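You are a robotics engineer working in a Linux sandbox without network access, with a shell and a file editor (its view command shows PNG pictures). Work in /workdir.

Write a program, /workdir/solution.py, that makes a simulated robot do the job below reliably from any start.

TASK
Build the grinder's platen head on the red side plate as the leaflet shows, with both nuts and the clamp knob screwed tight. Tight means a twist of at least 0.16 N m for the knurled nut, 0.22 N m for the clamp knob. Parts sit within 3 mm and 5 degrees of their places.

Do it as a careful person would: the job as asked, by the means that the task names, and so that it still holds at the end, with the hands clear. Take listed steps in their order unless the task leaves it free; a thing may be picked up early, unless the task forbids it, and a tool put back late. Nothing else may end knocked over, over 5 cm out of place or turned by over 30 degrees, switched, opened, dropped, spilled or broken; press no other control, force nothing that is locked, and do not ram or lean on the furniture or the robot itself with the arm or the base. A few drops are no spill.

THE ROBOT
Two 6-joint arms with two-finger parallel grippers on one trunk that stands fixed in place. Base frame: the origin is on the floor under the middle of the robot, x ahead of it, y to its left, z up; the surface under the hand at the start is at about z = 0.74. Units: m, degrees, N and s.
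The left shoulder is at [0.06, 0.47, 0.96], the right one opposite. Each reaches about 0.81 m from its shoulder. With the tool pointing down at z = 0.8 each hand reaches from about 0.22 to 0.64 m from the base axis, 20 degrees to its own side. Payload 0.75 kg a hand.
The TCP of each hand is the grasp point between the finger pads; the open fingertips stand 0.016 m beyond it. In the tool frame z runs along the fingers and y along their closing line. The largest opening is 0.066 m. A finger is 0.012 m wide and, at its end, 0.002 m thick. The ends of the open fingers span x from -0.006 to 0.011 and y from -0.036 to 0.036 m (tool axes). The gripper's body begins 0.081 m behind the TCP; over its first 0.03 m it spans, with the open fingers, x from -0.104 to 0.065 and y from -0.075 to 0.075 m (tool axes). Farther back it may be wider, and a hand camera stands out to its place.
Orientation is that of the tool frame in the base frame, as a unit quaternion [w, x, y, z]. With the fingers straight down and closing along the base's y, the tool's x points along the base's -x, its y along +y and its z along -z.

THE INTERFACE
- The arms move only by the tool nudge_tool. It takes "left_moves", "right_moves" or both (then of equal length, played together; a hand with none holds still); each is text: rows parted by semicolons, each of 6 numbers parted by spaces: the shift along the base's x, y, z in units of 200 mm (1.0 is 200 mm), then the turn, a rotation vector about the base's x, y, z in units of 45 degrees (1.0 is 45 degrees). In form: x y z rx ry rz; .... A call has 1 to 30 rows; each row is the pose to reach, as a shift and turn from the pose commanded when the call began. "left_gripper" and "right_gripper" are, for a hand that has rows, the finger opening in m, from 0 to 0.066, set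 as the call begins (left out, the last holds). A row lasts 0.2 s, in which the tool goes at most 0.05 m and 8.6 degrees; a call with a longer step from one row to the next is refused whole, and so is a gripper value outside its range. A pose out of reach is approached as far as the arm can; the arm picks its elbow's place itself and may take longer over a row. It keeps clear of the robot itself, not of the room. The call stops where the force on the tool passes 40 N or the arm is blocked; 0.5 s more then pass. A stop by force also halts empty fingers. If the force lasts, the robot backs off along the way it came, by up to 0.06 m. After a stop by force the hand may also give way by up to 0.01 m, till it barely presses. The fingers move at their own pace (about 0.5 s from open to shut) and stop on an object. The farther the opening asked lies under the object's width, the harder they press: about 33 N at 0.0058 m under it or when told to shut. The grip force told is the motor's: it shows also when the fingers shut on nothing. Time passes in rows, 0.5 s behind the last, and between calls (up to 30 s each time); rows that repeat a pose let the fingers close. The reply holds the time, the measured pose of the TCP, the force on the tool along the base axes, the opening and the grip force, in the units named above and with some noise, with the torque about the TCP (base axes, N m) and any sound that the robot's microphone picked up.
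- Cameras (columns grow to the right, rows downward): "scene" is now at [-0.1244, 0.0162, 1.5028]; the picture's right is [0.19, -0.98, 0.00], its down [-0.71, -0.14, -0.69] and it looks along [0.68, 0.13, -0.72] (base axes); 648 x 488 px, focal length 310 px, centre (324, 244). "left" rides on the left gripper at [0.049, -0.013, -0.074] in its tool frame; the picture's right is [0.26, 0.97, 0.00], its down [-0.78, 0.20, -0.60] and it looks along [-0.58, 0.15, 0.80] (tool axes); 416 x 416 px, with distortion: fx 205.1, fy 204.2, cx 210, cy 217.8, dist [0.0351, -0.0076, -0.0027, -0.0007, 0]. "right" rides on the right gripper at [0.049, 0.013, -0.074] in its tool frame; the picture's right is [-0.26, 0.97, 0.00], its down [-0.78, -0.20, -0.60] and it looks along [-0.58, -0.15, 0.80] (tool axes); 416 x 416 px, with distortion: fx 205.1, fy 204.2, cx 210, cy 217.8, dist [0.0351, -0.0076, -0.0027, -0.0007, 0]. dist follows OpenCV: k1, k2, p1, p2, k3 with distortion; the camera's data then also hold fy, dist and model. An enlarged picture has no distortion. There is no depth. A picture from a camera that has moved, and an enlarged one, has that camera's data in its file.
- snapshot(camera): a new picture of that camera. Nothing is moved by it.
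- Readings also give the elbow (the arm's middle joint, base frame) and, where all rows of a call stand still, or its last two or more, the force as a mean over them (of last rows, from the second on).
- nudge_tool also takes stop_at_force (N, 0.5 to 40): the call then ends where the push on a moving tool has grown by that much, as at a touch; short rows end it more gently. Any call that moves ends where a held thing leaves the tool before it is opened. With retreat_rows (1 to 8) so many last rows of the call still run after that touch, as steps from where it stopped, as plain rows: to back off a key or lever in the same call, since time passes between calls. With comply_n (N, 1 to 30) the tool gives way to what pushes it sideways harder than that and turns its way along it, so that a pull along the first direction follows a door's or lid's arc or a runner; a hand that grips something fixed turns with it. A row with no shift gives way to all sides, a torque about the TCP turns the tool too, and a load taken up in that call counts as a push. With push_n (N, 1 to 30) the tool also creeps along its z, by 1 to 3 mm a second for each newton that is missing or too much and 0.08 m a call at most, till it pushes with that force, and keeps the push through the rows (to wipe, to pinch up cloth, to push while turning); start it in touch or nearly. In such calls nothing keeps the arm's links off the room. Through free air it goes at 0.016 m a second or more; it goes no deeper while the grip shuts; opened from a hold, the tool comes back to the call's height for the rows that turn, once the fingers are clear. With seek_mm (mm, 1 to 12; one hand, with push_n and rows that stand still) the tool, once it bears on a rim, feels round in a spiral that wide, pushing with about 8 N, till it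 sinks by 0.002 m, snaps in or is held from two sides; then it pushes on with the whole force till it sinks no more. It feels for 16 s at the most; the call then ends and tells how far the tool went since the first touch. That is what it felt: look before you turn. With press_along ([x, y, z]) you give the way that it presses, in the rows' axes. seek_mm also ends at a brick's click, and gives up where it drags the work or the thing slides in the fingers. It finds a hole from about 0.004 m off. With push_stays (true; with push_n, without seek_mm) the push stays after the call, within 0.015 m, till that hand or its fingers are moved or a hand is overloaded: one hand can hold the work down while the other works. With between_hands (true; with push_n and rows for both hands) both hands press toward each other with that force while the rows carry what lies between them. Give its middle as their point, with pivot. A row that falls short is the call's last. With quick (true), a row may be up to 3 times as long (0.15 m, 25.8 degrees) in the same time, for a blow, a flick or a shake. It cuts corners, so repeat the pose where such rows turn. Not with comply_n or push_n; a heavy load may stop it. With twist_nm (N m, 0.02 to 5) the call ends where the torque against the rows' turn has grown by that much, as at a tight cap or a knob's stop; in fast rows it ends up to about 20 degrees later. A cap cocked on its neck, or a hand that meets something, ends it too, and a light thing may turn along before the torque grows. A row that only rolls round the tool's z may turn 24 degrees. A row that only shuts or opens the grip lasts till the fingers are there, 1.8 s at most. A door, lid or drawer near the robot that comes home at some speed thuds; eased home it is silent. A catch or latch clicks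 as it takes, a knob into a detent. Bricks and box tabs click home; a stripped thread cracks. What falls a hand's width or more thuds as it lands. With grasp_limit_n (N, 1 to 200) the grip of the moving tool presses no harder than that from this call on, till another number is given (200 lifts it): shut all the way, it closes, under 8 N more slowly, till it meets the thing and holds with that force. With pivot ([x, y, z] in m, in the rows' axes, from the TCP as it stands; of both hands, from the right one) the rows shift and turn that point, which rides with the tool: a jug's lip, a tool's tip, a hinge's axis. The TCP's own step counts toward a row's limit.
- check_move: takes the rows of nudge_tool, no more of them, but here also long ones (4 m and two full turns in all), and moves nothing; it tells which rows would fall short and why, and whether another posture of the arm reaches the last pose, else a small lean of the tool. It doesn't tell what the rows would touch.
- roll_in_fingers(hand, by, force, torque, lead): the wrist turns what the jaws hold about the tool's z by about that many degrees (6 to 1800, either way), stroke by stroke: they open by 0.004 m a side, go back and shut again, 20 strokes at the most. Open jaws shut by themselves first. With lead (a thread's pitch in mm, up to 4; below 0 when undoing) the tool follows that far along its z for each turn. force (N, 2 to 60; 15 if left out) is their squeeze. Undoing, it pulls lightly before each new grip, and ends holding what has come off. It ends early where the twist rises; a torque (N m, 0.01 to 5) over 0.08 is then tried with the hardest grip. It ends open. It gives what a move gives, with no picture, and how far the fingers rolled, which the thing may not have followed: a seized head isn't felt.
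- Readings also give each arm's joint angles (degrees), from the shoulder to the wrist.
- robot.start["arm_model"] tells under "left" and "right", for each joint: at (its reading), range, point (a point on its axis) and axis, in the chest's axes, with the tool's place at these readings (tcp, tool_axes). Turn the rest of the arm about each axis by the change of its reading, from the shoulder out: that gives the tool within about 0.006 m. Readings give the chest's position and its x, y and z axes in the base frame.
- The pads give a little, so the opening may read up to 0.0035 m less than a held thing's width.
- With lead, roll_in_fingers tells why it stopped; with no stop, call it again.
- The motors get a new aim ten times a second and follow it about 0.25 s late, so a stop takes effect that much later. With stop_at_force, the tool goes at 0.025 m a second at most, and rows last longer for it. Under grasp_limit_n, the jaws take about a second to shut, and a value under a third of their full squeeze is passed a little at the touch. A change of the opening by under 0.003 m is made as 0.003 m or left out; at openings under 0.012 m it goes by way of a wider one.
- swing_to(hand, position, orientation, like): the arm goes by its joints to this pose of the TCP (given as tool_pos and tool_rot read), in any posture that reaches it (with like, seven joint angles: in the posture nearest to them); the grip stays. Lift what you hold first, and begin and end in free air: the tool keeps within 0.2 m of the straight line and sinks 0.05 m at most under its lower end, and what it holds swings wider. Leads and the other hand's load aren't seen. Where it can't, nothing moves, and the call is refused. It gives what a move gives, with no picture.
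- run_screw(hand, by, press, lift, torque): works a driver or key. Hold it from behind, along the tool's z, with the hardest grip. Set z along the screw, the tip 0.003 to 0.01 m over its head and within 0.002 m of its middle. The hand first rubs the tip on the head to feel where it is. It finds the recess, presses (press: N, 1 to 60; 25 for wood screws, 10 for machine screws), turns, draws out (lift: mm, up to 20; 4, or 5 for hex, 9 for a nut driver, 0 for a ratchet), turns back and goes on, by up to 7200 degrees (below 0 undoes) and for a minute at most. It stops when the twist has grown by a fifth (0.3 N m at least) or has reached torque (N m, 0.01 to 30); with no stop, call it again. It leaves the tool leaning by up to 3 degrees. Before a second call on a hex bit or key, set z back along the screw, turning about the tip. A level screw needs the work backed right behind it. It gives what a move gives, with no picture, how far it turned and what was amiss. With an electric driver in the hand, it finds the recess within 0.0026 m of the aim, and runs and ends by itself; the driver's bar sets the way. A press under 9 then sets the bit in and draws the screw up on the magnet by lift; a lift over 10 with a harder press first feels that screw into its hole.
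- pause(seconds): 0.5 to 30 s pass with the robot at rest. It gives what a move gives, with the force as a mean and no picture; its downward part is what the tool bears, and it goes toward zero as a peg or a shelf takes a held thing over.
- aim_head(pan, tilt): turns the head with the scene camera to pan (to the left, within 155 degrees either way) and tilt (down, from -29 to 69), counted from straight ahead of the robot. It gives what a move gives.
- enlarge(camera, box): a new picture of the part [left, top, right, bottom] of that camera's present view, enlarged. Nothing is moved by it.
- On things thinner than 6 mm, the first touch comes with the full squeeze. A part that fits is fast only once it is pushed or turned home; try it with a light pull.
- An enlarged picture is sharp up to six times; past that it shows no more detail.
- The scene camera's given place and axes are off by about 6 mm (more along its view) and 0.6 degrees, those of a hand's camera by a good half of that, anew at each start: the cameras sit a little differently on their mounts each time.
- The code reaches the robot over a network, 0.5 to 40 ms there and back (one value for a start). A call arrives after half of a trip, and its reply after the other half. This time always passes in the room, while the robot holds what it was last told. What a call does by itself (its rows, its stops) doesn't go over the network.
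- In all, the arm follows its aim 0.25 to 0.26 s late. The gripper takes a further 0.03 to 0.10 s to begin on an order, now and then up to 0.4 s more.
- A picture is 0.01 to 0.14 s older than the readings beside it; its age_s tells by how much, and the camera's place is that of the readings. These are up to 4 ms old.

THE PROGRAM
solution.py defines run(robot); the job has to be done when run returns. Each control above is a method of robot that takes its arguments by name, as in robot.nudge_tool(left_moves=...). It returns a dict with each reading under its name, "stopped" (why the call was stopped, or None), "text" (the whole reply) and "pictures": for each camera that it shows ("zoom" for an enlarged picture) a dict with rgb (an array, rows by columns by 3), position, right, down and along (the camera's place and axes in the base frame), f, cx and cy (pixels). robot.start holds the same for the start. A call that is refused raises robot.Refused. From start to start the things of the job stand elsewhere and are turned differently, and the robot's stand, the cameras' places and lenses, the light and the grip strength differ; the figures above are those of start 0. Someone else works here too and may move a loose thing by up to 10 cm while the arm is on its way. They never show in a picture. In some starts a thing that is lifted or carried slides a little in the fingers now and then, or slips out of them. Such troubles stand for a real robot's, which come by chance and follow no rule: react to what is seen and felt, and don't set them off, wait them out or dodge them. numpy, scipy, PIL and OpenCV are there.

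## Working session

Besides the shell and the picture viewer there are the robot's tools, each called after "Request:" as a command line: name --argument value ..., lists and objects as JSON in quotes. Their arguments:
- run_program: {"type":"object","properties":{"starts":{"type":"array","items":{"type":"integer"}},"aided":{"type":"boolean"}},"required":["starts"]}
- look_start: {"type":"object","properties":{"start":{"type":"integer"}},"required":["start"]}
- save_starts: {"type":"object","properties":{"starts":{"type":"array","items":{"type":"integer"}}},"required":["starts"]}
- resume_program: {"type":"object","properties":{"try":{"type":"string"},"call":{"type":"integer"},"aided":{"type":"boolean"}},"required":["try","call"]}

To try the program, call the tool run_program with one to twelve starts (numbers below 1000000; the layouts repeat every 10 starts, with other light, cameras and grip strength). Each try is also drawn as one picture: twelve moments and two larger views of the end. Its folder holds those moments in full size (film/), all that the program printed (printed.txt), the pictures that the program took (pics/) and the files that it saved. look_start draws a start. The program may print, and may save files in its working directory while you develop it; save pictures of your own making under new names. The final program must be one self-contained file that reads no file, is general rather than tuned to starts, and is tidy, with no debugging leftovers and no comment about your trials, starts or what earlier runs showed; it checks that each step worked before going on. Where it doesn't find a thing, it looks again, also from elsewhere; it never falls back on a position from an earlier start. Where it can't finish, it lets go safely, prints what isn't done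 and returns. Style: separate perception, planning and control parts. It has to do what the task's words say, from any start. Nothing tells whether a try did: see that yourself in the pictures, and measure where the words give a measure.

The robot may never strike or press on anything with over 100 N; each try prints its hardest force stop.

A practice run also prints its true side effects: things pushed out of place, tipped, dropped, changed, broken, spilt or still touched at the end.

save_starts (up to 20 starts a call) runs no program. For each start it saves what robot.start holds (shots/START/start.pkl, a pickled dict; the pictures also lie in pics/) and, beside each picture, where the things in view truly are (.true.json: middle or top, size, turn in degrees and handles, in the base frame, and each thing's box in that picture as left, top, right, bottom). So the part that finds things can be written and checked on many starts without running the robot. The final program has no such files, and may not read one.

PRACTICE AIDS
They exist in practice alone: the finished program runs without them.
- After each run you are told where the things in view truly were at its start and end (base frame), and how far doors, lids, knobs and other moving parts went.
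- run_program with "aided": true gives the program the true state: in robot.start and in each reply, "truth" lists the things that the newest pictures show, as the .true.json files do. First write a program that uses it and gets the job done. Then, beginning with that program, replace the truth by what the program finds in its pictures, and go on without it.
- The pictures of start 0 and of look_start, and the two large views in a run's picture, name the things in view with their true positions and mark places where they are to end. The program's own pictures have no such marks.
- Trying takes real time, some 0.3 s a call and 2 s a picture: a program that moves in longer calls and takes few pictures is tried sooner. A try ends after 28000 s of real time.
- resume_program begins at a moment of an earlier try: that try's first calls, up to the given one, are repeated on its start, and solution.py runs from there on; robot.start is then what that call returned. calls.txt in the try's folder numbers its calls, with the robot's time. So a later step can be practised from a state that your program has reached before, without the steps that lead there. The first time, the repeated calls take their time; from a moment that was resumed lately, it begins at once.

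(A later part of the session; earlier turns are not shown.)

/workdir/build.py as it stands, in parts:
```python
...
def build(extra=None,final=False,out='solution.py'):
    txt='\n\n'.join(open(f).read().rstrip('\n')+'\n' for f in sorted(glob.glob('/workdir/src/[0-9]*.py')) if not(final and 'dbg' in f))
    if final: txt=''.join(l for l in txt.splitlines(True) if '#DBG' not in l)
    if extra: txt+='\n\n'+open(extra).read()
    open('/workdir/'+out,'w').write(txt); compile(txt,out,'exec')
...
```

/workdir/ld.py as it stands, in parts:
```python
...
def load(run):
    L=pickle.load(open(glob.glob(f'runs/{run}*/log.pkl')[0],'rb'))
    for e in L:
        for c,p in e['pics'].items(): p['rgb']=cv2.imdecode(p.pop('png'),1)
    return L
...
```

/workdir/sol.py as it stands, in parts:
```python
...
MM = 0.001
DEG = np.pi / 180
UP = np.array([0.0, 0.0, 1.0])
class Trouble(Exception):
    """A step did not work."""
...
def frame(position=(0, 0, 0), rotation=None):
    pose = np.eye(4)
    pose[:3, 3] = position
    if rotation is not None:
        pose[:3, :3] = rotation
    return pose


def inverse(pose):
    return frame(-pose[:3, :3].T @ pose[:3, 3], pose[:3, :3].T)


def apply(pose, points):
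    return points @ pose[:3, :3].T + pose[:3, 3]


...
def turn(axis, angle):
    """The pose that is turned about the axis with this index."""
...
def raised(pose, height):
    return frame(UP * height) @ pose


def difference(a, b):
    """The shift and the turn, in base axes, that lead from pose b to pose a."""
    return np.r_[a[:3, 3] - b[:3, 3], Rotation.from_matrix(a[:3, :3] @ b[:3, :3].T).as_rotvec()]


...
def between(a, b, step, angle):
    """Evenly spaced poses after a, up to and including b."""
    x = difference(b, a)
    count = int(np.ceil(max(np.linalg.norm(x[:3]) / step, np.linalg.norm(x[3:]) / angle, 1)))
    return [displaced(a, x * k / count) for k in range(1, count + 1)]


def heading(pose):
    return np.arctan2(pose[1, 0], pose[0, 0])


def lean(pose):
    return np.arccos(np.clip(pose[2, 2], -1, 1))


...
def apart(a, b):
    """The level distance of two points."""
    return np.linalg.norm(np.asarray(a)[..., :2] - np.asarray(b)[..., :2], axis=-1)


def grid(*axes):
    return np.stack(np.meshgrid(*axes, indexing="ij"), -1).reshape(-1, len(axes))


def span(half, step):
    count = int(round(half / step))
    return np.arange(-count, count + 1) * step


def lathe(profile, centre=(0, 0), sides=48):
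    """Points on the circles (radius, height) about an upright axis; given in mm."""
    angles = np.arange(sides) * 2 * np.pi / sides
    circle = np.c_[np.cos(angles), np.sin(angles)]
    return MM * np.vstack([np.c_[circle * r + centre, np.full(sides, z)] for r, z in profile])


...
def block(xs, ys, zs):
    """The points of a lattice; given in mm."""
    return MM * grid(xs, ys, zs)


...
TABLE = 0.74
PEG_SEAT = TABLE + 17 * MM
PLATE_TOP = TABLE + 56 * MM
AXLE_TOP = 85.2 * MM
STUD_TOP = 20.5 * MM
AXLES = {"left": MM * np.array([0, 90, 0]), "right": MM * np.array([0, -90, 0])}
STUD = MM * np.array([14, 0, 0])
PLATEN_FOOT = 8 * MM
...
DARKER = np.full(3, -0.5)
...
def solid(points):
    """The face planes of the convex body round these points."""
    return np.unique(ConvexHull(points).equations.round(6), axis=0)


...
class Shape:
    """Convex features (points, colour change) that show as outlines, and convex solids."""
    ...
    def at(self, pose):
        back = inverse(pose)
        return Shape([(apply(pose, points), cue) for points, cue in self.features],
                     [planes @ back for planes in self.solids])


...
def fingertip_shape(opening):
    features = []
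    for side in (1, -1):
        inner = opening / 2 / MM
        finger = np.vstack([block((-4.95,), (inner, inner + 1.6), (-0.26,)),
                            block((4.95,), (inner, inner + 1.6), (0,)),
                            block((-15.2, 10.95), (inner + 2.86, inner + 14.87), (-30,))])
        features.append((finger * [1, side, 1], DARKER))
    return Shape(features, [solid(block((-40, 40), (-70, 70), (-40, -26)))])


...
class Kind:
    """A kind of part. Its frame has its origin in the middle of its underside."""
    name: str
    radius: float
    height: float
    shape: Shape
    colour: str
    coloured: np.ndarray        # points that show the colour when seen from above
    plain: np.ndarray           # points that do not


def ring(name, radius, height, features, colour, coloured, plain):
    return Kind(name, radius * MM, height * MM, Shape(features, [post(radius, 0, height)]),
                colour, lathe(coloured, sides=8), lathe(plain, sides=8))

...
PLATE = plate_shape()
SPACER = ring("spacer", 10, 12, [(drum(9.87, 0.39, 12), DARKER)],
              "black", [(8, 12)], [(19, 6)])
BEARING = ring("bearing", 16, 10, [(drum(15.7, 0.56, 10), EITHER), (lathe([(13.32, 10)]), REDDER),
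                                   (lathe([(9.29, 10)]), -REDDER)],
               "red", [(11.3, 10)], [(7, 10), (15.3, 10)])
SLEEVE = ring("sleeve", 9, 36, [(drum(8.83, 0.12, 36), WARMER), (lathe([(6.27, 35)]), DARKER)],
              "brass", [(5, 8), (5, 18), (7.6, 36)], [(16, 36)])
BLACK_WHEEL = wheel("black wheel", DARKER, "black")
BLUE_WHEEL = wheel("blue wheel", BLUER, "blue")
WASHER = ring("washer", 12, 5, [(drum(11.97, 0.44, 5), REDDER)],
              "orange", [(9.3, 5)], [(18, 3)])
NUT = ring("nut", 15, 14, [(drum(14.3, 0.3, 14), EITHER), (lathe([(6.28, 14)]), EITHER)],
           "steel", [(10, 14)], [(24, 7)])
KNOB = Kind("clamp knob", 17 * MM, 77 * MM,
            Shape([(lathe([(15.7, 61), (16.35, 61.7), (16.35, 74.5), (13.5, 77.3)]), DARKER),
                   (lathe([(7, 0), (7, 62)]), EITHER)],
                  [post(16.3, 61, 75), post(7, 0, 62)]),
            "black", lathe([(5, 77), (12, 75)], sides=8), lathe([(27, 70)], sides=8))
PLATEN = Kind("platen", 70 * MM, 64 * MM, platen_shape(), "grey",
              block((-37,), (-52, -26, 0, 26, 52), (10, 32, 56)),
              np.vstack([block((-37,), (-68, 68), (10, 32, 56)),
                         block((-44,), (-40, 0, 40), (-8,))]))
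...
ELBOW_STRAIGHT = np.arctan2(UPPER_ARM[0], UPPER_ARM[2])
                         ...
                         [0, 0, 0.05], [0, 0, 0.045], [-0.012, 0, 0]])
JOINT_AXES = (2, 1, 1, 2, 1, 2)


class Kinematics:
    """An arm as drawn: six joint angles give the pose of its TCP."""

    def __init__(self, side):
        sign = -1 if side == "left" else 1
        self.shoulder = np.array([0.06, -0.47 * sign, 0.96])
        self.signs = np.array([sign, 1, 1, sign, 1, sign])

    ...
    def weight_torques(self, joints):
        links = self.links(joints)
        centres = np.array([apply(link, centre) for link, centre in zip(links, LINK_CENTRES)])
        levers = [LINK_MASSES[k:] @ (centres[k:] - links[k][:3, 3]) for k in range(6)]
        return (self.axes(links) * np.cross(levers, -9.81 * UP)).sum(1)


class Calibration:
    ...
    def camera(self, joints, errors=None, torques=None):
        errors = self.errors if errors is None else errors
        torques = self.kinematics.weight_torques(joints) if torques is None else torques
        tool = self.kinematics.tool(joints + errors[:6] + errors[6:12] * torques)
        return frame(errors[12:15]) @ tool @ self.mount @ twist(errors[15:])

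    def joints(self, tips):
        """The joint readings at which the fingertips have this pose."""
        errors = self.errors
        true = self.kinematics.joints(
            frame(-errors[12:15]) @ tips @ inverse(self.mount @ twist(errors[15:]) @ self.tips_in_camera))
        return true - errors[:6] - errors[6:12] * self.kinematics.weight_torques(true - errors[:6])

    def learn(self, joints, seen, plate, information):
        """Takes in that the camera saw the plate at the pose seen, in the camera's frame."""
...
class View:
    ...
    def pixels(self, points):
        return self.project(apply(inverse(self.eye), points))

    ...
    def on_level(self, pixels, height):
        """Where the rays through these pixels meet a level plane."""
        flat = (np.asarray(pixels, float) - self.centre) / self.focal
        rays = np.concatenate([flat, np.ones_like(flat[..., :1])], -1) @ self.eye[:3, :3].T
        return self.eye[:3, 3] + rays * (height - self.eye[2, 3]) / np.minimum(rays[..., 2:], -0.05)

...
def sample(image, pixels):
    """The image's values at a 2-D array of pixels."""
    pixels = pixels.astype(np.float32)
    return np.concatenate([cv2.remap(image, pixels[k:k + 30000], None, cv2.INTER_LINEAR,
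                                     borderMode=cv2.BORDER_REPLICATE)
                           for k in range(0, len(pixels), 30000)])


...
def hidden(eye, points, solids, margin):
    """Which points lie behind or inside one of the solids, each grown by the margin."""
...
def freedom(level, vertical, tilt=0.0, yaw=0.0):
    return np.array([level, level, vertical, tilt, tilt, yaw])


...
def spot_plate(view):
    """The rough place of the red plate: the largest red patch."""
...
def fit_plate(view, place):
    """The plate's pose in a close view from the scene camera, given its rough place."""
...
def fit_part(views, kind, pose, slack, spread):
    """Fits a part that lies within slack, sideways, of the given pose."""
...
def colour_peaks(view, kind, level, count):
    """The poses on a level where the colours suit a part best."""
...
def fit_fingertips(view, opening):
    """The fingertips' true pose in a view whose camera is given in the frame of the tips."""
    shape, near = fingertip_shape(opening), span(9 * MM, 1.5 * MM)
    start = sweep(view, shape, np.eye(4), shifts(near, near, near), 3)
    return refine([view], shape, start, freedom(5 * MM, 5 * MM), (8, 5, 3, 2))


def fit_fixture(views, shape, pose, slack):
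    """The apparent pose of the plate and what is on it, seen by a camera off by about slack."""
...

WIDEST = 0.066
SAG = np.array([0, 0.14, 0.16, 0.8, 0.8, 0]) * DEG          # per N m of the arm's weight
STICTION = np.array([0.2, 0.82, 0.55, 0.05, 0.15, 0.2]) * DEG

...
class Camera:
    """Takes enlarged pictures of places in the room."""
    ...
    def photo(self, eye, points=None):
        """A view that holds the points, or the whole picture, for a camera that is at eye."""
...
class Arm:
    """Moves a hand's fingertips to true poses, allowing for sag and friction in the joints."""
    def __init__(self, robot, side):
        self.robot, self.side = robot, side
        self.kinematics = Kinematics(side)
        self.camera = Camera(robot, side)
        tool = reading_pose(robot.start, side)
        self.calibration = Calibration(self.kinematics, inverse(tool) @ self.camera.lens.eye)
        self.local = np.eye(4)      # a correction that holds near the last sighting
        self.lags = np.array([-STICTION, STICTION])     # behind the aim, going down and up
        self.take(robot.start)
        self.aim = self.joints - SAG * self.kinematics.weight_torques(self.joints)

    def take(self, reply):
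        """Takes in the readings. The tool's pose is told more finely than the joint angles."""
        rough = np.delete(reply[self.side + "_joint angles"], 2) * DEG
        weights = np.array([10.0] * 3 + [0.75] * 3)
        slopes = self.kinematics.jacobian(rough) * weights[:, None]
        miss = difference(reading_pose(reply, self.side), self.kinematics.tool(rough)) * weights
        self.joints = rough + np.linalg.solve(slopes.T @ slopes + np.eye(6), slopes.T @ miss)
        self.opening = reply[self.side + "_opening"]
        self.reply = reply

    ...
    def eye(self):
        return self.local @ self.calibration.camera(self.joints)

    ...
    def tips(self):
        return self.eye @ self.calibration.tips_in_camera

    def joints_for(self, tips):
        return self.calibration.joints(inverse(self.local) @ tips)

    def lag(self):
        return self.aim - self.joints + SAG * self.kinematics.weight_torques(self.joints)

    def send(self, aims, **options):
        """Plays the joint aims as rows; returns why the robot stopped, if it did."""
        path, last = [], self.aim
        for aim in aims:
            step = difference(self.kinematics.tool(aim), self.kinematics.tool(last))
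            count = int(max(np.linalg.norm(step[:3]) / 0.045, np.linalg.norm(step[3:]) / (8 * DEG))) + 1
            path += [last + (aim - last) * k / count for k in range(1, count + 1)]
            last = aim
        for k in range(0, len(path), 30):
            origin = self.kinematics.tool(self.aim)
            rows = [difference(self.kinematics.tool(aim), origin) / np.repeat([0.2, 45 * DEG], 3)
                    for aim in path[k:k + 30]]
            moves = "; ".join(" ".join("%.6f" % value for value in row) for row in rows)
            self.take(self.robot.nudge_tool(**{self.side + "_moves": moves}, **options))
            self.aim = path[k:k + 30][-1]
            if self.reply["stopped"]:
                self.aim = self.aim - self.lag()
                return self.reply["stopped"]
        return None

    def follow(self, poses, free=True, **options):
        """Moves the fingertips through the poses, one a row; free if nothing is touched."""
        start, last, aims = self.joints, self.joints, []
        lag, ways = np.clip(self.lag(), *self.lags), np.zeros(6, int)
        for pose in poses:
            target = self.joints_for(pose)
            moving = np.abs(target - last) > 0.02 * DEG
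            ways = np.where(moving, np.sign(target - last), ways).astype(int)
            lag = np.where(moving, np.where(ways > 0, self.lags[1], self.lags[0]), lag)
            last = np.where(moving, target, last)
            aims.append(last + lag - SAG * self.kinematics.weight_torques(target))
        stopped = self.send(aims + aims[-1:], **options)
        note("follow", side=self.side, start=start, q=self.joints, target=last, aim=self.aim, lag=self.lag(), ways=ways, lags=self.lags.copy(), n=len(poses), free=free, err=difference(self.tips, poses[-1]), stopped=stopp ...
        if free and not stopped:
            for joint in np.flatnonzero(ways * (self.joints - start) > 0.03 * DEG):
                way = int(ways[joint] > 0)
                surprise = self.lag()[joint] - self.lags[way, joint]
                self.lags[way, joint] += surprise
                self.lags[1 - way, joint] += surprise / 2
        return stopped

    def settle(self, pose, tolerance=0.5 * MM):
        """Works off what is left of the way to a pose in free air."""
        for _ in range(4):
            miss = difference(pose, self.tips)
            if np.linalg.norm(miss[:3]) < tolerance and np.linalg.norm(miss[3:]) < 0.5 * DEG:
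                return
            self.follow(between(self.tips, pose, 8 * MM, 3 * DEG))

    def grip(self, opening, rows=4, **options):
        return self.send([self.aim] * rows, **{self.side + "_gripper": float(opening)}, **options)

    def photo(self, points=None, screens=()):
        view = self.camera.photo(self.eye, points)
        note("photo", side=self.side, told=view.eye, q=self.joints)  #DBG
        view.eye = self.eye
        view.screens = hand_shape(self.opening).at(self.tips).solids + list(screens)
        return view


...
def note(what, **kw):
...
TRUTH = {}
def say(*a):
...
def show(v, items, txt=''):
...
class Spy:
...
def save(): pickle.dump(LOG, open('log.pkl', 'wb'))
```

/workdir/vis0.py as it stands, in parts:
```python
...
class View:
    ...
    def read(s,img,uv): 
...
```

```bash
cd /workdir
python3 - <<'E'
s=open('/workdir/src/20_shapes.py').read()
s=s.replace('''    features = []
    for side in (1, -1):
        inner = opening / 2 / MM
        finger = np.vstack([block((-4.95,)''','''    """The outlines of the fingers' ends; a collar hides where the model is cut off."""
    shape = Shape()
    for side in (1, -1):
        inner = opening / 2 / MM
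        finger = np.vstack([block((-4.95,)''')
s=s.replace('''        features.append((finger * [1, side, 1], DARKER))
    return Shape(features, [solid(block((-40, 40), (-70, 70), (-40, -26)))])
''','''        collar = block((-17, 13), (inner + 1, inner + 17), (-32, -26))
        shape += Shape([(finger * [1, side, 1], DARKER)], [solid(collar * [1, side, 1])])
    return shape


def hand_points(opening):
    """Points on the underside of the whole gripper, in the frame of the fingertips."""
    inner = opening / 2 / MM
    finger = np.vstack([block(np.linspace(-5 - 0.343 * up, 5 + 0.2 * up, 3 + up // 20),
                              inner + np.linspace(0.095 * up, 1.6 + 0.44 * up, 2 + up // 30), (-up,))
                        for up in range(0, 71, 7)])
    return np.vstack([finger, finger * [1, -1, 1],
                      block(span(30, 10), span(75, 10), (-97,)),
                      block(np.arange(36, 67, 10), span(30, 10), (-84,)),
                      block(np.arange(-112, -30, 10), span(30, 10), (-106,))])
''')
s=s.replace('''    plain: np.ndarray           # points that do not
''','''    plain: np.ndarray           # points that do not

    @property
    def hull(self):
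        return np.vstack([points for points, _ in self.shape.features])
''')
s+='''STOCK = {SPACER: 2, BEARING: 4, SLEEVE: 2, BLACK_WHEEL: 1, BLUE_WHEEL: 1,
         WASHER: 2, NUT: 2, PLATEN: 1, KNOB: 1}


@dataclass(eq=False)
class Thing:
    kind: Kind
    pose: np.ndarray
    fitted: bool = False

    @property
    def place(self):
        return self.pose[:3, 3]


@dataclass
class Bench:
    """What is known of the plate and the parts."""
    plate: np.ndarray
    things: list = field(default_factory=list)
    free_spots: np.ndarray = None       # rows of x, y and the radius of bare table round them

    def loose(self, kind=None):
        return [thing for thing in self.things if not thing.fitted and kind in (None, thing.kind)]

    def fixture(self, without=None):
        """The plate with the parts that are on it, in the plate's frame."""
        return sum((thing.kind.shape.at(inverse(self.plate) @ thing.pose) for thing in self.things
                    if thing.fitted and thing is not without), PLATE)

    def solids(self, without=None):
        shapes = [PLATE.at(self.plate)] + [thing.kind.shape.at(thing.pose)
                                           for thing in self.things if thing is not without]
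        return [planes for shape in shapes for planes in shape.solids]
'''
open('/workdir/src/20_shapes.py','w').write(s)

s=open('/workdir/src/40_perception.py').read()
s+='''

Sighting = namedtuple("Sighting", "kind pose score view")


def levels_of(kind):
    return (TABLE,) if kind.radius > 20 * MM else (PEG_SEAT,)


def sight_parts(view, kind, count):
    """Where in a view parts of a kind seem to be, with a score from 0 to 1."""
    for level in levels_of(kind):
        for pose, match in colour_peaks(view, kind, level, count):
            spread = freedom(4 * MM, 1 * MM, 0, 0.1 if kind is PLATEN else 0)
            fit = fit_part([view], kind, pose, 4 * MM, spread)
            if fit.count > 12:
                yield Sighting(kind, fit.pose, match * fit.quality, view)


def overlap(a, b):
    """Whether two sightings claim the same pixels."""
    for one, other in ((a, b), (b, a)):
        probes = apply(one.pose, one.kind.coloured)
        solids = other.kind.shape.at(other.pose).solids
        if hidden(one.view.eye[:3, 3], probes, solids, 0).mean() > 0.6:
            return True
    return False


def find_parts(views, wanted):
    """The most convincing sightings, no more of a kind than wanted tells."""
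    sightings = [sighting for kind, count in wanted.items() if count for view in views
                 for sighting in sight_parts(view, kind, 2 * STOCK[kind] + 4)]
    found = []
    for sighting in sorted(sightings, key=lambda sighting: -sighting.score):
        room = wanted[sighting.kind] - sum(other.kind is sighting.kind for other in found)
        if room and sighting.score > 0.4 and not any(overlap(sighting, other) for other in found):
            found.append(sighting)
    return found


def bare_table(view, places):
    """For each place, the radius within which the table is bare."""
    radii = np.arange(0, 101, 5)
    discs = places[:, None] + lathe([(radius, 0) for radius in radii], sides=32)
    shades = np.log(sample(view.image, view.pixels(discs)) + 6)
    shades -= np.median(shades.reshape(-1, 3), axis=0)
    bare = (np.abs(shades.mean(-1)) < 0.3) & (np.ptp(shades, axis=-1) < 0.16)
    rings = bare.reshape(len(places), len(radii), 32).sum(-1) >= 31
    return np.cumprod(rings, axis=1).sum(1) * 5 * MM - 5 * MM
'''
open('/workdir/src/40_perception.py','w').write(s)

s=open('/workdir/src/30_arm_model.py').read()
s=s.replace('''JOINT_AXES = (2, 1, 1, 2, 1, 2)
''','''JOINT_AXES = (2, 1, 1, 2, 1, 2)
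JOINT_LOW = np.array([-175, -104, 2, -175, -105, -175]) * DEG
JOINT_HIGH = np.array([175, 70, 178, 175, 126, 175]) * DEG


def reserve(joints):
    """The angle that is left before a joint's end or before the arm is too nearly straight."""
    return min(joints[2] - ELBOW_STRAIGHT - 15 * DEG,
               3 * min((joints - JOINT_LOW).min(), (JOINT_HIGH - joints).min()) - 3 * DEG)
''')
s=s.replace('''    def joints(self, tips):
        """The joint readings''','''    def tips(self, joints):
        return self.camera(joints) @ self.tips_in_camera

    def joints(self, tips):
        """The joint readings''')
open('/workdir/src/30_arm_model.py','w').write(s)
E
cat > src/50_planning.py <<'E'
# ======================================================================================
# Planning
# ======================================================================================

WIDEST = 0.066
HOVER = 16 * MM

# A goal for a part: its pose there, how far above that it starts onto its pin, and how high
# above its underside the fingertips have to hold it.
Seat = namedtuple("Seat", "pose entry hold")

# How a hand takes a part: the part's poses at both ends, and the hand's in the part's frame.
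Carry = namedtuple("Carry", "cost side source goal grasp opening")

HOLDS = {SPACER: 3.5, BEARING: 2.5, SLEEVE: 20, BLACK_WHEEL: 26, BLUE_WHEEL: 26,
         WASHER: 0, NUT: 2.5, KNOB: 63, PLATEN: 42}


def assembly_steps(plate):
    """The leaflet's steps in their order, as (kind, where, seat)."""
    def seat(kind, where, height, pin):
        return Seat(plate @ frame(where + UP * height * MM), pin - height * MM, HOLDS[kind] * MM)

    wheels = {"left": BLACK_WHEEL, "right": BLUE_WHEEL}
    steps = []
    for kind, height in ((SPACER, 0), (BEARING, 12), (SLEEVE, 22), (None, 16),
                         (BEARING, 58), (WASHER, 68), (NUT, 73)):
        for side, axle in AXLES.items():
            part = kind or wheels[side]
            steps.append((part, "on the %s axle" % side, seat(part, axle, height, AXLE_TOP)))
    return steps + [(PLATEN, "on its pins", seat(PLATEN, STUD, 0, STUD_TOP)),
                    (KNOB, "on the stud", seat(KNOB, STUD, PLATEN_FOOT / MM, STUD_TOP))]


def hand_pose(position, azimuth, tilt):
    """Fingers down, the camera looking toward the azimuth, the tips leaning that way by tilt."""
    return frame(position) @ turn(2, azimuth) @ turn(1, np.pi - tilt)


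def bearing_to(calibration, place):
    """The azimuth of a place as seen from an arm's shoulder."""
    x, y, _ = place - calibration.kinematics.shoulder
    return np.arctan2(y, x)


def clearances(points, solids):
    """How far the points stay beside or above each solid."""
    return np.array([(points @ planes[:, :3].T + planes[:, 3])[:, planes[:, 2] > -0.5].max(1).min()
                     for planes in solids])


def pose_cost(calibration, solids, points, pose, rise):
    """How awkward a hand pose is, with the way straight up from it."""
    spare = min(reserve(calibration.joints(raised(pose, height))) for height in (0, rise))
    if spare < 4 * DEG:
        return np.inf
    body = apply(pose, points)
    crowding = (np.maximum(10 * MM - clearances(body, solids), 0) / (2 * MM)) ** 2
    overhang = max(body[:, 0].max() - max(pose[0, 3] + 0.04, 0.62), 0)
    return crowding.sum() + (max(24 * DEG - spare, 0) / (7 * DEG)) ** 2 + (overhang / 0.025) ** 2


def ring_grasp(kind, hold, tilt):
    """The hand's pose in a round part's frame; its axis runs through the pads."""
    pad = min((kind.height - hold) / 2, 6 * MM)
    return hand_pose((pad * np.tan(tilt), 0, hold + 4 * MM * abs(np.sin(tilt))), 0, tilt)


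def best_heading(calibration, solids, points, place, grasp, rise):
    """The best way round for a round part's frame at a place, as (cost, pose)."""
    options = []
    for aside in span(120 * DEG, 10 * DEG):
        pose = frame(place) @ turn(2, bearing_to(calibration, place) + aside)
        options.append((pose_cost(calibration, solids, points, pose @ grasp, rise)
                        + (aside / (60 * DEG)) ** 2, pose))
    return min(options, key=lambda option: option[0])


def plan_ring_carry(side, calibration, bench, thing, seat):
    kind, solids, plans = thing.kind, bench.solids(thing), []
    opening = min(2 * kind.radius + 14 * MM, WIDEST)
    points = hand_points(opening)
    for tilt in np.array([0, 8, 15, 22, 29, -10]) * DEG:
        if plans and (tilt / (10 * DEG)) ** 2 > min(plan.cost for plan in plans):
            continue
        grasp = ring_grasp(kind, seat.hold, tilt)
        take, source = best_heading(calibration, solids, points, thing.place, grasp,
                                    kind.height - seat.hold + 2 * HOVER)
        put, goal = best_heading(calibration, solids, points, seat.pose[:3, 3], grasp,
                                 seat.entry + HOVER)
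        plans.append(Carry(take + put + (tilt / (10 * DEG)) ** 2, side, source, goal, grasp, opening))
    return min(plans, key=lambda plan: plan.cost)


def staging_seat(bench, thing, seat):
    """A bare spot on the table in front of the plate, where either hand gets at a part."""
    spots = bench.free_spots
    room = spots[:, 2] - thing.kind.radius
    for other in bench.loose():
        if other is not thing:
            room = np.minimum(room, apart(spots, other.place) - other.kind.radius - thing.kind.radius)
    reach = np.hypot(spots[:, 0] - 0.06, np.abs(spots[:, 1]) + 0.47)
    cost = (np.maximum(50 * MM - room, 0) / (10 * MM)) ** 2 + (np.maximum(reach - 0.53, 0) / 0.02) ** 2
    x, y, _ = spots[np.argmin(cost)]
    return Seat(frame((x, y, TABLE)), 0.0, seat.hold)


def within_reach(calibration, pose):
    """The pose, drawn toward the shoulder as far as is needed."""
    angle = bearing_to(calibration, pose[:3, 3])
    inward = frame(-4 * MM * np.array([np.cos(angle), np.sin(angle), 0]))
    for _ in range(40):
        if reserve(calibration.joints(pose)) > 3 * DEG:
            break
        pose = inward @ pose
    return pose


def route(calibration, solids, points, start, goal):
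    """Hand poses that lead up from the start, over everything in the way and down to the goal."""
    first, last = calibration.joints(start), calibration.joints(goal)
    count = int(max(np.linalg.norm(goal[:3, 3] - start[:3, 3]) / 0.03,
                    np.abs(last - first).max() / (6 * DEG))) + 1
    arc = [calibration.tips(first + (last - first) * k / count) for k in range(count + 1)]
    for floor in np.arange(min(start[2, 3], goal[2, 3]), 1.05, 10 * MM):
        heights = np.maximum(np.linspace(start[2, 3], goal[2, 3], count + 1), floor)
        way = [within_reach(calibration, raised(pose, height - pose[2, 3]))
               for pose, height in zip(arc, heights)]
        steps = [pose for a, b in zip(way, way[1:]) for pose in between(a, b, 12 * MM, 6 * DEG)]
        if all(clearances(apply(pose, points), solids).min() > 12 * MM for pose in steps):
            break
    return (between(start, way[0], 15 * MM, 5 * DEG) + way + [way[-1]]
            + between(way[-1], goal, 15 * MM, 5 * DEG))
E
python3 - <<'E'
s=open('/workdir/src/60_control.py').read()
s=s.replace("WIDEST = 0.066\n","")
s=s.replace("STICTION = np.array([0.2, 0.82, 0.55, 0.05, 0.15, 0.2]) * DEG","STICTION = np.array([0.3, 0.8, 0.45, 0.05, 0.15, 0.2]) * DEG")
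a=s.index("        self.lags = np.array"); b=s.index("    def take(")
s=s[:a]+'''        self.stiction = STICTION.copy()
        self.droop = np.zeros(6)
        self.load = None            # the part in the hand
        self.held = None            # its pose in the frame of the fingertips
        self.take(robot.start)
        self.aim = self.joints

'''+s[b:]
a=s.index("    def lag("); b=s.index("    def send(")
s=s[:a]+'''    def swing(self, tips):
        """Goes to a pose in free air by an absolute order, after which the aim is known."""
        joints = self.joints_for(tips)
        tool = self.kinematics.tool(joints)
        x, y, z, w = Rotation.from_matrix(tool[:3, :3]).as_quat().tolist()
        self.take(self.robot.swing_to(hand=self.side, position=tool[:3, 3].tolist(),
                                      orientation=[w, x, y, z],
                                      like=(np.insert(joints, 2, 0) / DEG).tolist()))
        self.aim = self.joints if self.reply["stopped"] else joints

'''+s[b:]
s=s.replace("                self.aim = self.aim - self.lag()\n","                self.aim = self.joints\n")
a=s.index("    def follow("); b=s.index("    def grip(")
s=s[:a]+'''    def follow(self, poses, free=True, **options):
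        """Moves the fingertips through the poses, one a row; free if nothing is touched."""
        start, last, ways, aims = self.joints, self.joints, np.zeros(6), []
        for pose in poses:
            target = self.joints_for(pose)
            if reserve(target) < -2 * DEG:
                raise Trouble("a pose is out of the %s arm's reach" % self.side)
            moving = np.abs(target - last) > 0.04 * DEG
            ways, last = np.where(moving, np.sign(target - last), ways), np.where(moving, target, last)
            rest = last + self.droop - SAG * self.kinematics.weight_torques(target)
            aims.append(rest + ways * self.stiction)
        aims += [aims[-1], aims[-1], rest] if free else [aims[-1]]
        stopped = self.send(aims, **options)
        note("follow", side=self.side, start=start, q=self.joints, target=last, aim=self.aim, ways=ways, droop=self.droop, stiction=self.stiction, n=len(poses), free=free, err=difference(self.tips, poses[-1]), stopped=stopped, reply=self.reply, opt=options)  #DBG
        if stopped and not options:
            raise Trouble("the %s hand met something" % self.side)
        if free:
            short = np.clip(last - self.joints, -0.4 * DEG, 0.4 * DEG) * np.abs(ways)
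            self.droop = self.droop + 0.15 * short
            self.stiction = np.clip(self.stiction + 0.1 * short * ways, STICTION / 2, 2 * STICTION)
        return stopped

    def line(self, pose, step=8 * MM, **options):
        return self.follow(between(self.tips, pose, step, 3 * DEG), **options)

    def settle(self, pose, level=0.9 * MM, vertical=2 * MM):
        """Goes straight to a pose in free air, and again until it is near enough."""
        for attempt in range(7):
            miss = difference(pose, self.tips)
            error = max(np.linalg.norm(miss[:2]) / level, abs(miss[2]) / vertical,
                        np.linalg.norm(miss[3:]) / (0.8 * DEG))
            if error < 1 + 0.15 * max(attempt - 2, 0):
                return
            self.line(pose)

'''+s[b:]
open('/workdir/src/60_control.py','w').write(s)
E
cat > src/70_job.py <<'E'
# ======================================================================================
# The job
# ======================================================================================

class Job:
    def __init__(self, robot):
        self.robot = robot
        self.arms = {side: Arm(robot, side) for side in AXLES}
        self.scene = Camera(robot, "scene")
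        self.scene_eye = None
        self.bench = None

    # ---- getting about ------------------------------------------------------------------

    def parking(self, arm):
        return hand_pose((0.26, 0.55 * np.sign(arm.kinematics.shoulder[1]), 1.01), 0, 0)

    def park(self, arm):
        if apart(arm.tips[:3, 3], self.parking(arm)[:3, 3]) > 0.04:
            self.travel(arm, self.parking(arm))

    def travel(self, arm, goal, **options):
        points = hand_points(max(arm.opening, options.get(arm.side + "_gripper", 0)))
        if arm.load:
            points = np.vstack([points, apply(arm.held, arm.load.kind.hull[::2])])
        arm.local = np.eye(4)
        solids = self.bench.solids(arm.load)
        arm.follow(route(arm.calibration, solids, points, arm.tips, goal), **options)

    def give_way_to(self, arm):
        for other in self.arms.values():
            if other is not arm:
                self.park(other)

    # ---- looking ------------------------------------------------------------------------

    def find_plate(self):
        for pan, tilt in ((0, 46), (25, 42), (-25, 42), (0, 58)):
            self.robot.aim_head(pan=pan, tilt=tilt)
            wide = self.scene.photo(None)
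            for place in spot_plate(wide):
                view = self.scene.photo(wide.eye, place + block((-90, 90), (-150, 150), (0, 90)))
                fit = fit_plate(view, place)
                show(view, [(PLATE, fit.pose)], "plate %.2f" % fit.quality)  #DBG
                if fit.quality > 0.7:
                    origin = view.on_level(view.pixels(fit.pose[:3, 3]), PLATE_TOP)
                    self.bench = Bench(frame(origin) @ turn(2, heading(fit.pose)))
                    self.scene_eye = self.bench.plate @ inverse(fit.pose) @ view.eye
                    say("plate", origin * 1000, heading(fit.pose) / DEG, fit.quality)  #DBG
                    return
        raise Trouble("the red plate was not found")

    def scene_view(self, low, high):
        view = self.scene.photo(self.scene_eye, grid(*zip(low, high), (TABLE, TABLE + 0.05)))
        view.eye = self.scene_eye
        view.screens = self.bench.fixture().at(self.bench.plate).solids
        return view

    def survey(self):
        """Finds the loose parts and the bare table with the scene camera."""
        for arm in self.arms.values():
            self.park(arm)
        bench = self.bench
        views = [self.scene_view((x, y), (x + 0.3, y + 0.36))
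                 for x in (0.26, 0.49) for y in bench.plate[1, 3] + np.array([-0.56, -0.22, 0.1])]
        fitted = [thing for thing in bench.things if thing.fitted]
        wanted = {kind: count - sum(thing.kind is kind for thing in fitted)
                  for kind, count in STOCK.items()}
        found = find_parts(views, wanted)
        bench.things = fitted + [Thing(sighting.kind, sighting.pose) for sighting in found]
        say("found", [(s.kind.name, round(float(s.score), 2), (s.pose[:2, 3] * 1000).round().astype(int).tolist()) for s in found])  #DBG
        places = grid(np.arange(0.28, 0.44, 0.01), span(0.12, 0.01), (TABLE,))
        radii = bare_table(self.scene_view((0.18, -0.22), (0.54, 0.22)), places)
        bench.free_spots = np.c_[places[:, :2], radii]

    def calibrate_fingertips(self, arm):
        arm.grip(0.045)
        view = arm.photo(apply(arm.tips, block((-15, 15), (-35, 35), (-15, 5))))
        view.eye, view.screens = inverse(arm.calibration.tips_in_camera), []
        fit = fit_fingertips(view, arm.opening)
        show(view, [(fingertip_shape(arm.opening), fit.pose)], "tips %.2f" % fit.quality)  #DBG
        say("tips", arm.side, fit.pose[:3, 3] * 1000, fit.quality)  #DBG
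        if fit.quality > 0.75:
            arm.calibration.mount = frame(-fit.pose[:3, 3]) @ arm.calibration.mount
        arm.grip(WIDEST)
        return fit.quality > 0.75

    def fix(self, arm, slack, close=None):
        """Corrects the arm's idea of where it is from a look at the plate."""
        plate = self.bench.plate
        screens = arm.load.kind.shape.at(arm.tips @ arm.held).solids if arm.load else []
        views = [arm.photo(None, screens)] + ([arm.photo(close, screens)] if close is not None else [])
        fixture = self.bench.fixture()
        for reach in (slack, 2.5 * slack):
            fit = fit_fixture(views, fixture, plate, reach)
            if fit.quality > 0.6 and fit.count > 60:
                break
        else:
            show(views[0], [(fixture, fit.pose)], "nofix %.2f" % fit.quality)  #DBG
            say("no fix", fit.quality, fit.count)  #DBG
            return False
        show(views[0], [(fixture, fit.pose)], "fix %.2f" % fit.quality)  #DBG
        before = arm.tips  #DBG
        seen = inverse(views[0].eye) @ fit.pose
        arm.calibration.learn(arm.joints, seen, plate, fit.information)
        arm.local = plate @ inverse(seen) @ inverse(arm.calibration.camera(arm.joints))
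        say(" fix", fit.quality, fit.count, difference(arm.tips, before)[:3] * 1000, difference(arm.tips, before)[3:] / DEG)  #DBG
        return True

    def calibrate(self, arm):
        """Looks at the plate from several postures to learn the arm's errors."""
        self.give_way_to(arm)
        target = apply(self.bench.plate, 0.7 * AXLES[arm.side])
        azimuth = bearing_to(arm.calibration, target)
        fingertips, fixes = False, 0
        for aside, tilt, back, height in ((0, 5, 0.13, 0.18), (50, 0, 0.12, 0.15), (-50, 0, 0.12, 0.15),
                                          (0, 25, 0.11, 0.135), (0, -8, 0.2, 0.135), (0, 0, 0.22, 0.07),
                                          (30, 15, 0.15, 0.18), (-30, 15, 0.15, 0.14)):
            toward = azimuth + 0.4 * aside * DEG
            place = target - back * np.array([np.cos(toward), np.sin(toward), 0]) + height * UP
            pose = hand_pose(place, azimuth + aside * DEG, tilt * DEG)
            self.travel(arm, within_reach(arm.calibration, pose))
            fingertips = fingertips or self.calibrate_fingertips(arm)
            fixes += self.fix(arm, (45, 20, 15, 12, 8)[min(fixes, 4)] * MM)
            if fixes >= 6 and fingertips:
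                return
        if fixes < 4 or not fingertips:
            raise Trouble("the %s hand's camera could not be calibrated" % arm.side)

    def look_at(self, arm, thing, slack, spread):
        """Fits a part, near where it is thought to be, in a close view from a hand."""
        kind = thing.kind
        margin = block(*[(-4 - slack / MM, 4 + slack / MM)] * 3)
        region = (apply(thing.pose, kind.hull[::3])[:, None] + margin).reshape(-1, 3)
        view = arm.photo(region, self.bench.solids(thing))
        fit = fit_part([view], kind, thing.pose, slack, spread)
        show(view, [(kind.shape, fit.pose)], "part %.2f" % fit.quality)  #DBG
        say(" look", kind.name, fit.quality, fit.count, difference(fit.pose, thing.pose)[:3] * 1000, difference(fit.pose, thing.pose)[3:] / DEG)  #DBG
        return fit

    def look_in_hand(self, arm):
        thing = arm.load
        thing.pose = arm.tips @ arm.held
        fit = self.look_at(arm, thing, 3 * MM, freedom(2 * MM, 2 * MM, 1.5 * DEG, 2 * DEG * (thing.kind is PLATEN)))
        if fit.quality > 0.5:
            thing.pose = fit.pose
            arm.held = inverse(arm.tips) @ fit.pose
        true_pose(arm, thing)  #DBG
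        return fit.quality > 0.5

    # ---- handling -----------------------------------------------------------------------

    def pick(self, arm, thing, carry):
        kind, grasp = thing.kind, carry.grasp
        thing.pose = carry.source
        rise = kind.height - grasp[2, 3]
        self.travel(arm, raised(thing.pose @ grasp, rise + 2 * HOVER), **{arm.side + "_gripper": carry.opening})
        for slack, height in ((12 * MM, 8 * MM), (3 * MM, 4 * MM)):
            fit = self.look_at(arm, thing, slack, freedom(5 * MM, 3 * MM, 0, 0.1 * (kind is PLATEN)))
            if fit.quality < 0.5:
                raise Trouble("the %s is not where it was" % kind.name)
            thing.pose = fit.pose
            arm.settle(raised(thing.pose @ grasp, rise + height))
        goal = thing.pose @ grasp
        arm.line(goal)
        arm.settle(goal, 1.3 * MM, 1.0 * MM)
        say(" at grasp", difference(arm.tips, goal)[:3] * 1000)  #DBG
        arm.grip(0.0)
        say(" gripped", arm.opening * 1000, arm.reply[arm.side + "_gripper_force"], difference(arm.tips, goal)[:3] * 1000)  #DBG
        arm.load, arm.held = thing, inverse(arm.tips) @ thing.pose
        arm.line(raised(arm.tips, 25 * MM), 5 * MM, free=False)
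        self.look_in_hand(arm)

    def release(self, arm, opening):
        thing = arm.load
        thing.pose = arm.tips @ arm.held
        arm.grip(opening)
        arm.load = None

    def put(self, arm, carry, seat):
        thing = arm.load

        def hand_at(height):
            return raised(carry.goal, height) @ inverse(arm.held)

        on_plate = seat.entry > 0
        self.travel(arm, hand_at(seat.entry + HOVER))
        self.look_in_hand(arm)
        if on_plate:
            self.fix(arm, 4 * MM, apply(seat.pose, block((-35, 35), (-35, 35), (-10, seat.entry / MM))))
        arm.settle(hand_at(seat.entry + 4 * MM))
        say(" at entry", difference(arm.tips, hand_at(seat.entry + 4 * MM))[:3] * 1000)  #DBG
        true_pose(arm, thing)  #DBG
        if on_plate:
            arm.line(hand_at(seat.entry - 7 * MM), 3 * MM, free=False)
            say(" entered", difference(arm.tips, hand_at(seat.entry - 7 * MM))[:3] * 1000)  #DBG
        arm.line(hand_at(-1.5 * MM), 6 * MM, free=False)
        say(" down", difference(arm.tips, hand_at(0))[:3] * 1000, arm.reply[arm.side + "_ft_force"])  #DBG
        self.release(arm, carry.opening)
        top = max(thing.kind.height, seat.entry) + carry.goal[2, 3]
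        arm.line(raised(arm.tips, top + HOVER - arm.tips[2, 3]), 10 * MM)
        thing.pose, thing.fitted = carry.goal, on_plate
        fit = self.look_at(arm, thing, 3 * MM, freedom(2 * MM, 4 * MM))
        true_pose(None, thing)  #DBG

    def bring(self, kind, seat):
        bench = self.bench
        for _ in range(3):
            plans = [(plan_ring_carry(side, arm.calibration, bench, thing, seat), thing)
                     for thing in bench.loose(kind) for side, arm in self.arms.items()]
            carry, thing = min(plans, key=lambda plan: plan[0].cost)
            goal = seat
            if carry.cost > 100:
                plans = [(plan_ring_carry(side, arm.calibration, bench, thing, staging_seat(bench, thing, seat)), thing)
                         for thing in bench.loose(kind) for side, arm in self.arms.items()]
                carry, thing = min(plans, key=lambda plan: plan[0].cost)
                goal = staging_seat(bench, thing, seat)
            arm = self.arms[carry.side]
            say("CARRY", kind.name, carry.side, "cost", float(carry.cost), "tilt", 180 - lean(carry.grasp) / DEG, "from", carry.source[:3, 3] * 1000, heading(carry.source) / DEG, "to", carry.goal[:3, 3] * 1000, heading(carry.goal) / DEG)  #DBG
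            self.give_way_to(arm)
            self.pick(arm, thing, carry)
            self.put(arm, carry, goal)
            if thing.fitted:
                return

    def run(self):
        for arm in self.arms.values():
            arm.swing(self.parking(arm))
        self.find_plate()
        self.survey()
        for arm in self.arms.values():
            self.calibrate(arm)
        for kind, where, seat in assembly_steps(self.bench.plate)[:12]:
            self.bring(kind, seat)
        for arm in self.arms.values():
            self.park(arm)


def run(robot):
    robot = Spy(robot)  #DBG
    try:
        JOB[:] = [Job(robot)]  #DBG
        JOB[0].run()
    except Trouble as trouble:
        print("Not done:", trouble)
    finally:  #DBG
        save()  #DBG
E
cat >> src/90_dbg.py <<'E'
JOB = []
NAMES = {'short spacer': SPACER, 'sealed bearing': BEARING, 'distance sleeve': SLEEVE, 'rubber tyred wheel': BLACK_WHEEL, 'blue idler wheel': BLUE_WHEEL, 'thrust washer': WASHER, 'knurled nut': NUT, 'clamp knob': KNOB, 'flat platen': PLATEN}
def true_pose(arm, thing):
    if 'now' not in TRUTH: return
    pose = arm.tips @ arm.held if arm else thing.pose
    c = apply(pose, np.array([-0.0108 * (thing.kind is PLATEN), 0, thing.kind.height / 2]))
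    T = [t for t in TRUTH['now'] if NAMES.get(t['name']) is thing.kind]
    if T:
        t = min(T, key=lambda t: np.linalg.norm(t['centre'] - c))
        say('   truth', (t['centre'] - c) * 1000, 'tilt', t['tilt'], 'mine', lean(pose) / DEG, 'at', t['centre'])
E
python3 build.py
```

```text
(no output)
```

Request:
run_program --starts '[0]' --aided true

```text
start 0: the program ran to its end; ended at 768 s after 453 calls; force stops 0; side effects: none; picture: runs/013_start0/film.png
truly, at the start (base frame, m): short spacer middle [0.409, 0.233, 0.763], turned -96.0 degrees; sealed bearing middle [0.422, 0.357, 0.762], turned -96.0 degrees; distance sleeve middle [0.452, -0.095, 0.775], turned -93.0 degrees; rubber tyred wheel middle [0.382, -0.292, 0.764], turned -77.0 degrees; sealed bearing middle [0.484, 0.35, 0.762], turned -96.0 degrees; thrust washer middle [0.546, 0.344, 0.759], turned -96.0 degrees; short spacer middle [0.471, 0.227, 0.763], turned -96.0 degrees; sealed bearing middle [0.416, 0.295, 0.762], turned -96.0 degrees; distance sleeve middle [0.449, -0.157, 0.775], turned -93.0 degrees; blue idler wheel middle [0.639, -0.301, 0.764], turned -71.0 degrees; sealed bearing middle [0.478, 0.289, 0.762], turned -96.0 degrees; thrust washer middle [0.539, 0.282, 0.759], turned -96.0 degrees; flat platen middle [0.652, -0.174, 0.772], turned -96.0 degrees; knurled nut middle [0.391, -0.092, 0.764], turned -93.0 degrees; knurled nut middle [0.387, -0.154, 0.764], turned -93.0 degrees; clamp knob middle [0.533, 0.221, 0.795], turned -96.0 degrees
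truly, at the end (base frame, m): short spacer middle [0.49, 0.09, 0.802], turned -103.0 degrees; sealed bearing middle [0.49, 0.09, 0.813], turned -118.0 degrees; distance sleeve middle [0.49, -0.09, 0.836], turned -56.0 degrees; rubber tyred wheel middle [0.491, 0.09, 0.836], turned -23.0 degrees; thrust washer middle [0.49, -0.09, 0.867], turned -127.0 degrees; short spacer middle [0.49, -0.09, 0.802], turned -154.0 degrees; sealed bearing middle [0.49, 0.09, 0.859], turned -103.0 degrees; distance sleeve middle [0.49, 0.09, 0.836], turned -23.0 degrees; blue idler wheel middle [0.49, -0.09, 0.836], turned -86.0 degrees; sealed bearing middle [0.49, -0.09, 0.859], turned -146.0 degrees; thrust washer middle [0.49, 0.09, 0.867], turned -86.0 degrees; flat platen middle [0.652, -0.174, 0.772], turned -96.0 degrees; knurled nut middle [0.391, -0.092, 0.764], turned -93.0 degrees; knurled nut middle [0.387, -0.154, 0.764], turned -93.0 degrees; clamp knob middle [0.533, 0.221, 0.795], turned -96.0 degrees; bearing board middle [0.477, 0.289, 0.755], turned -96.0 degrees
```

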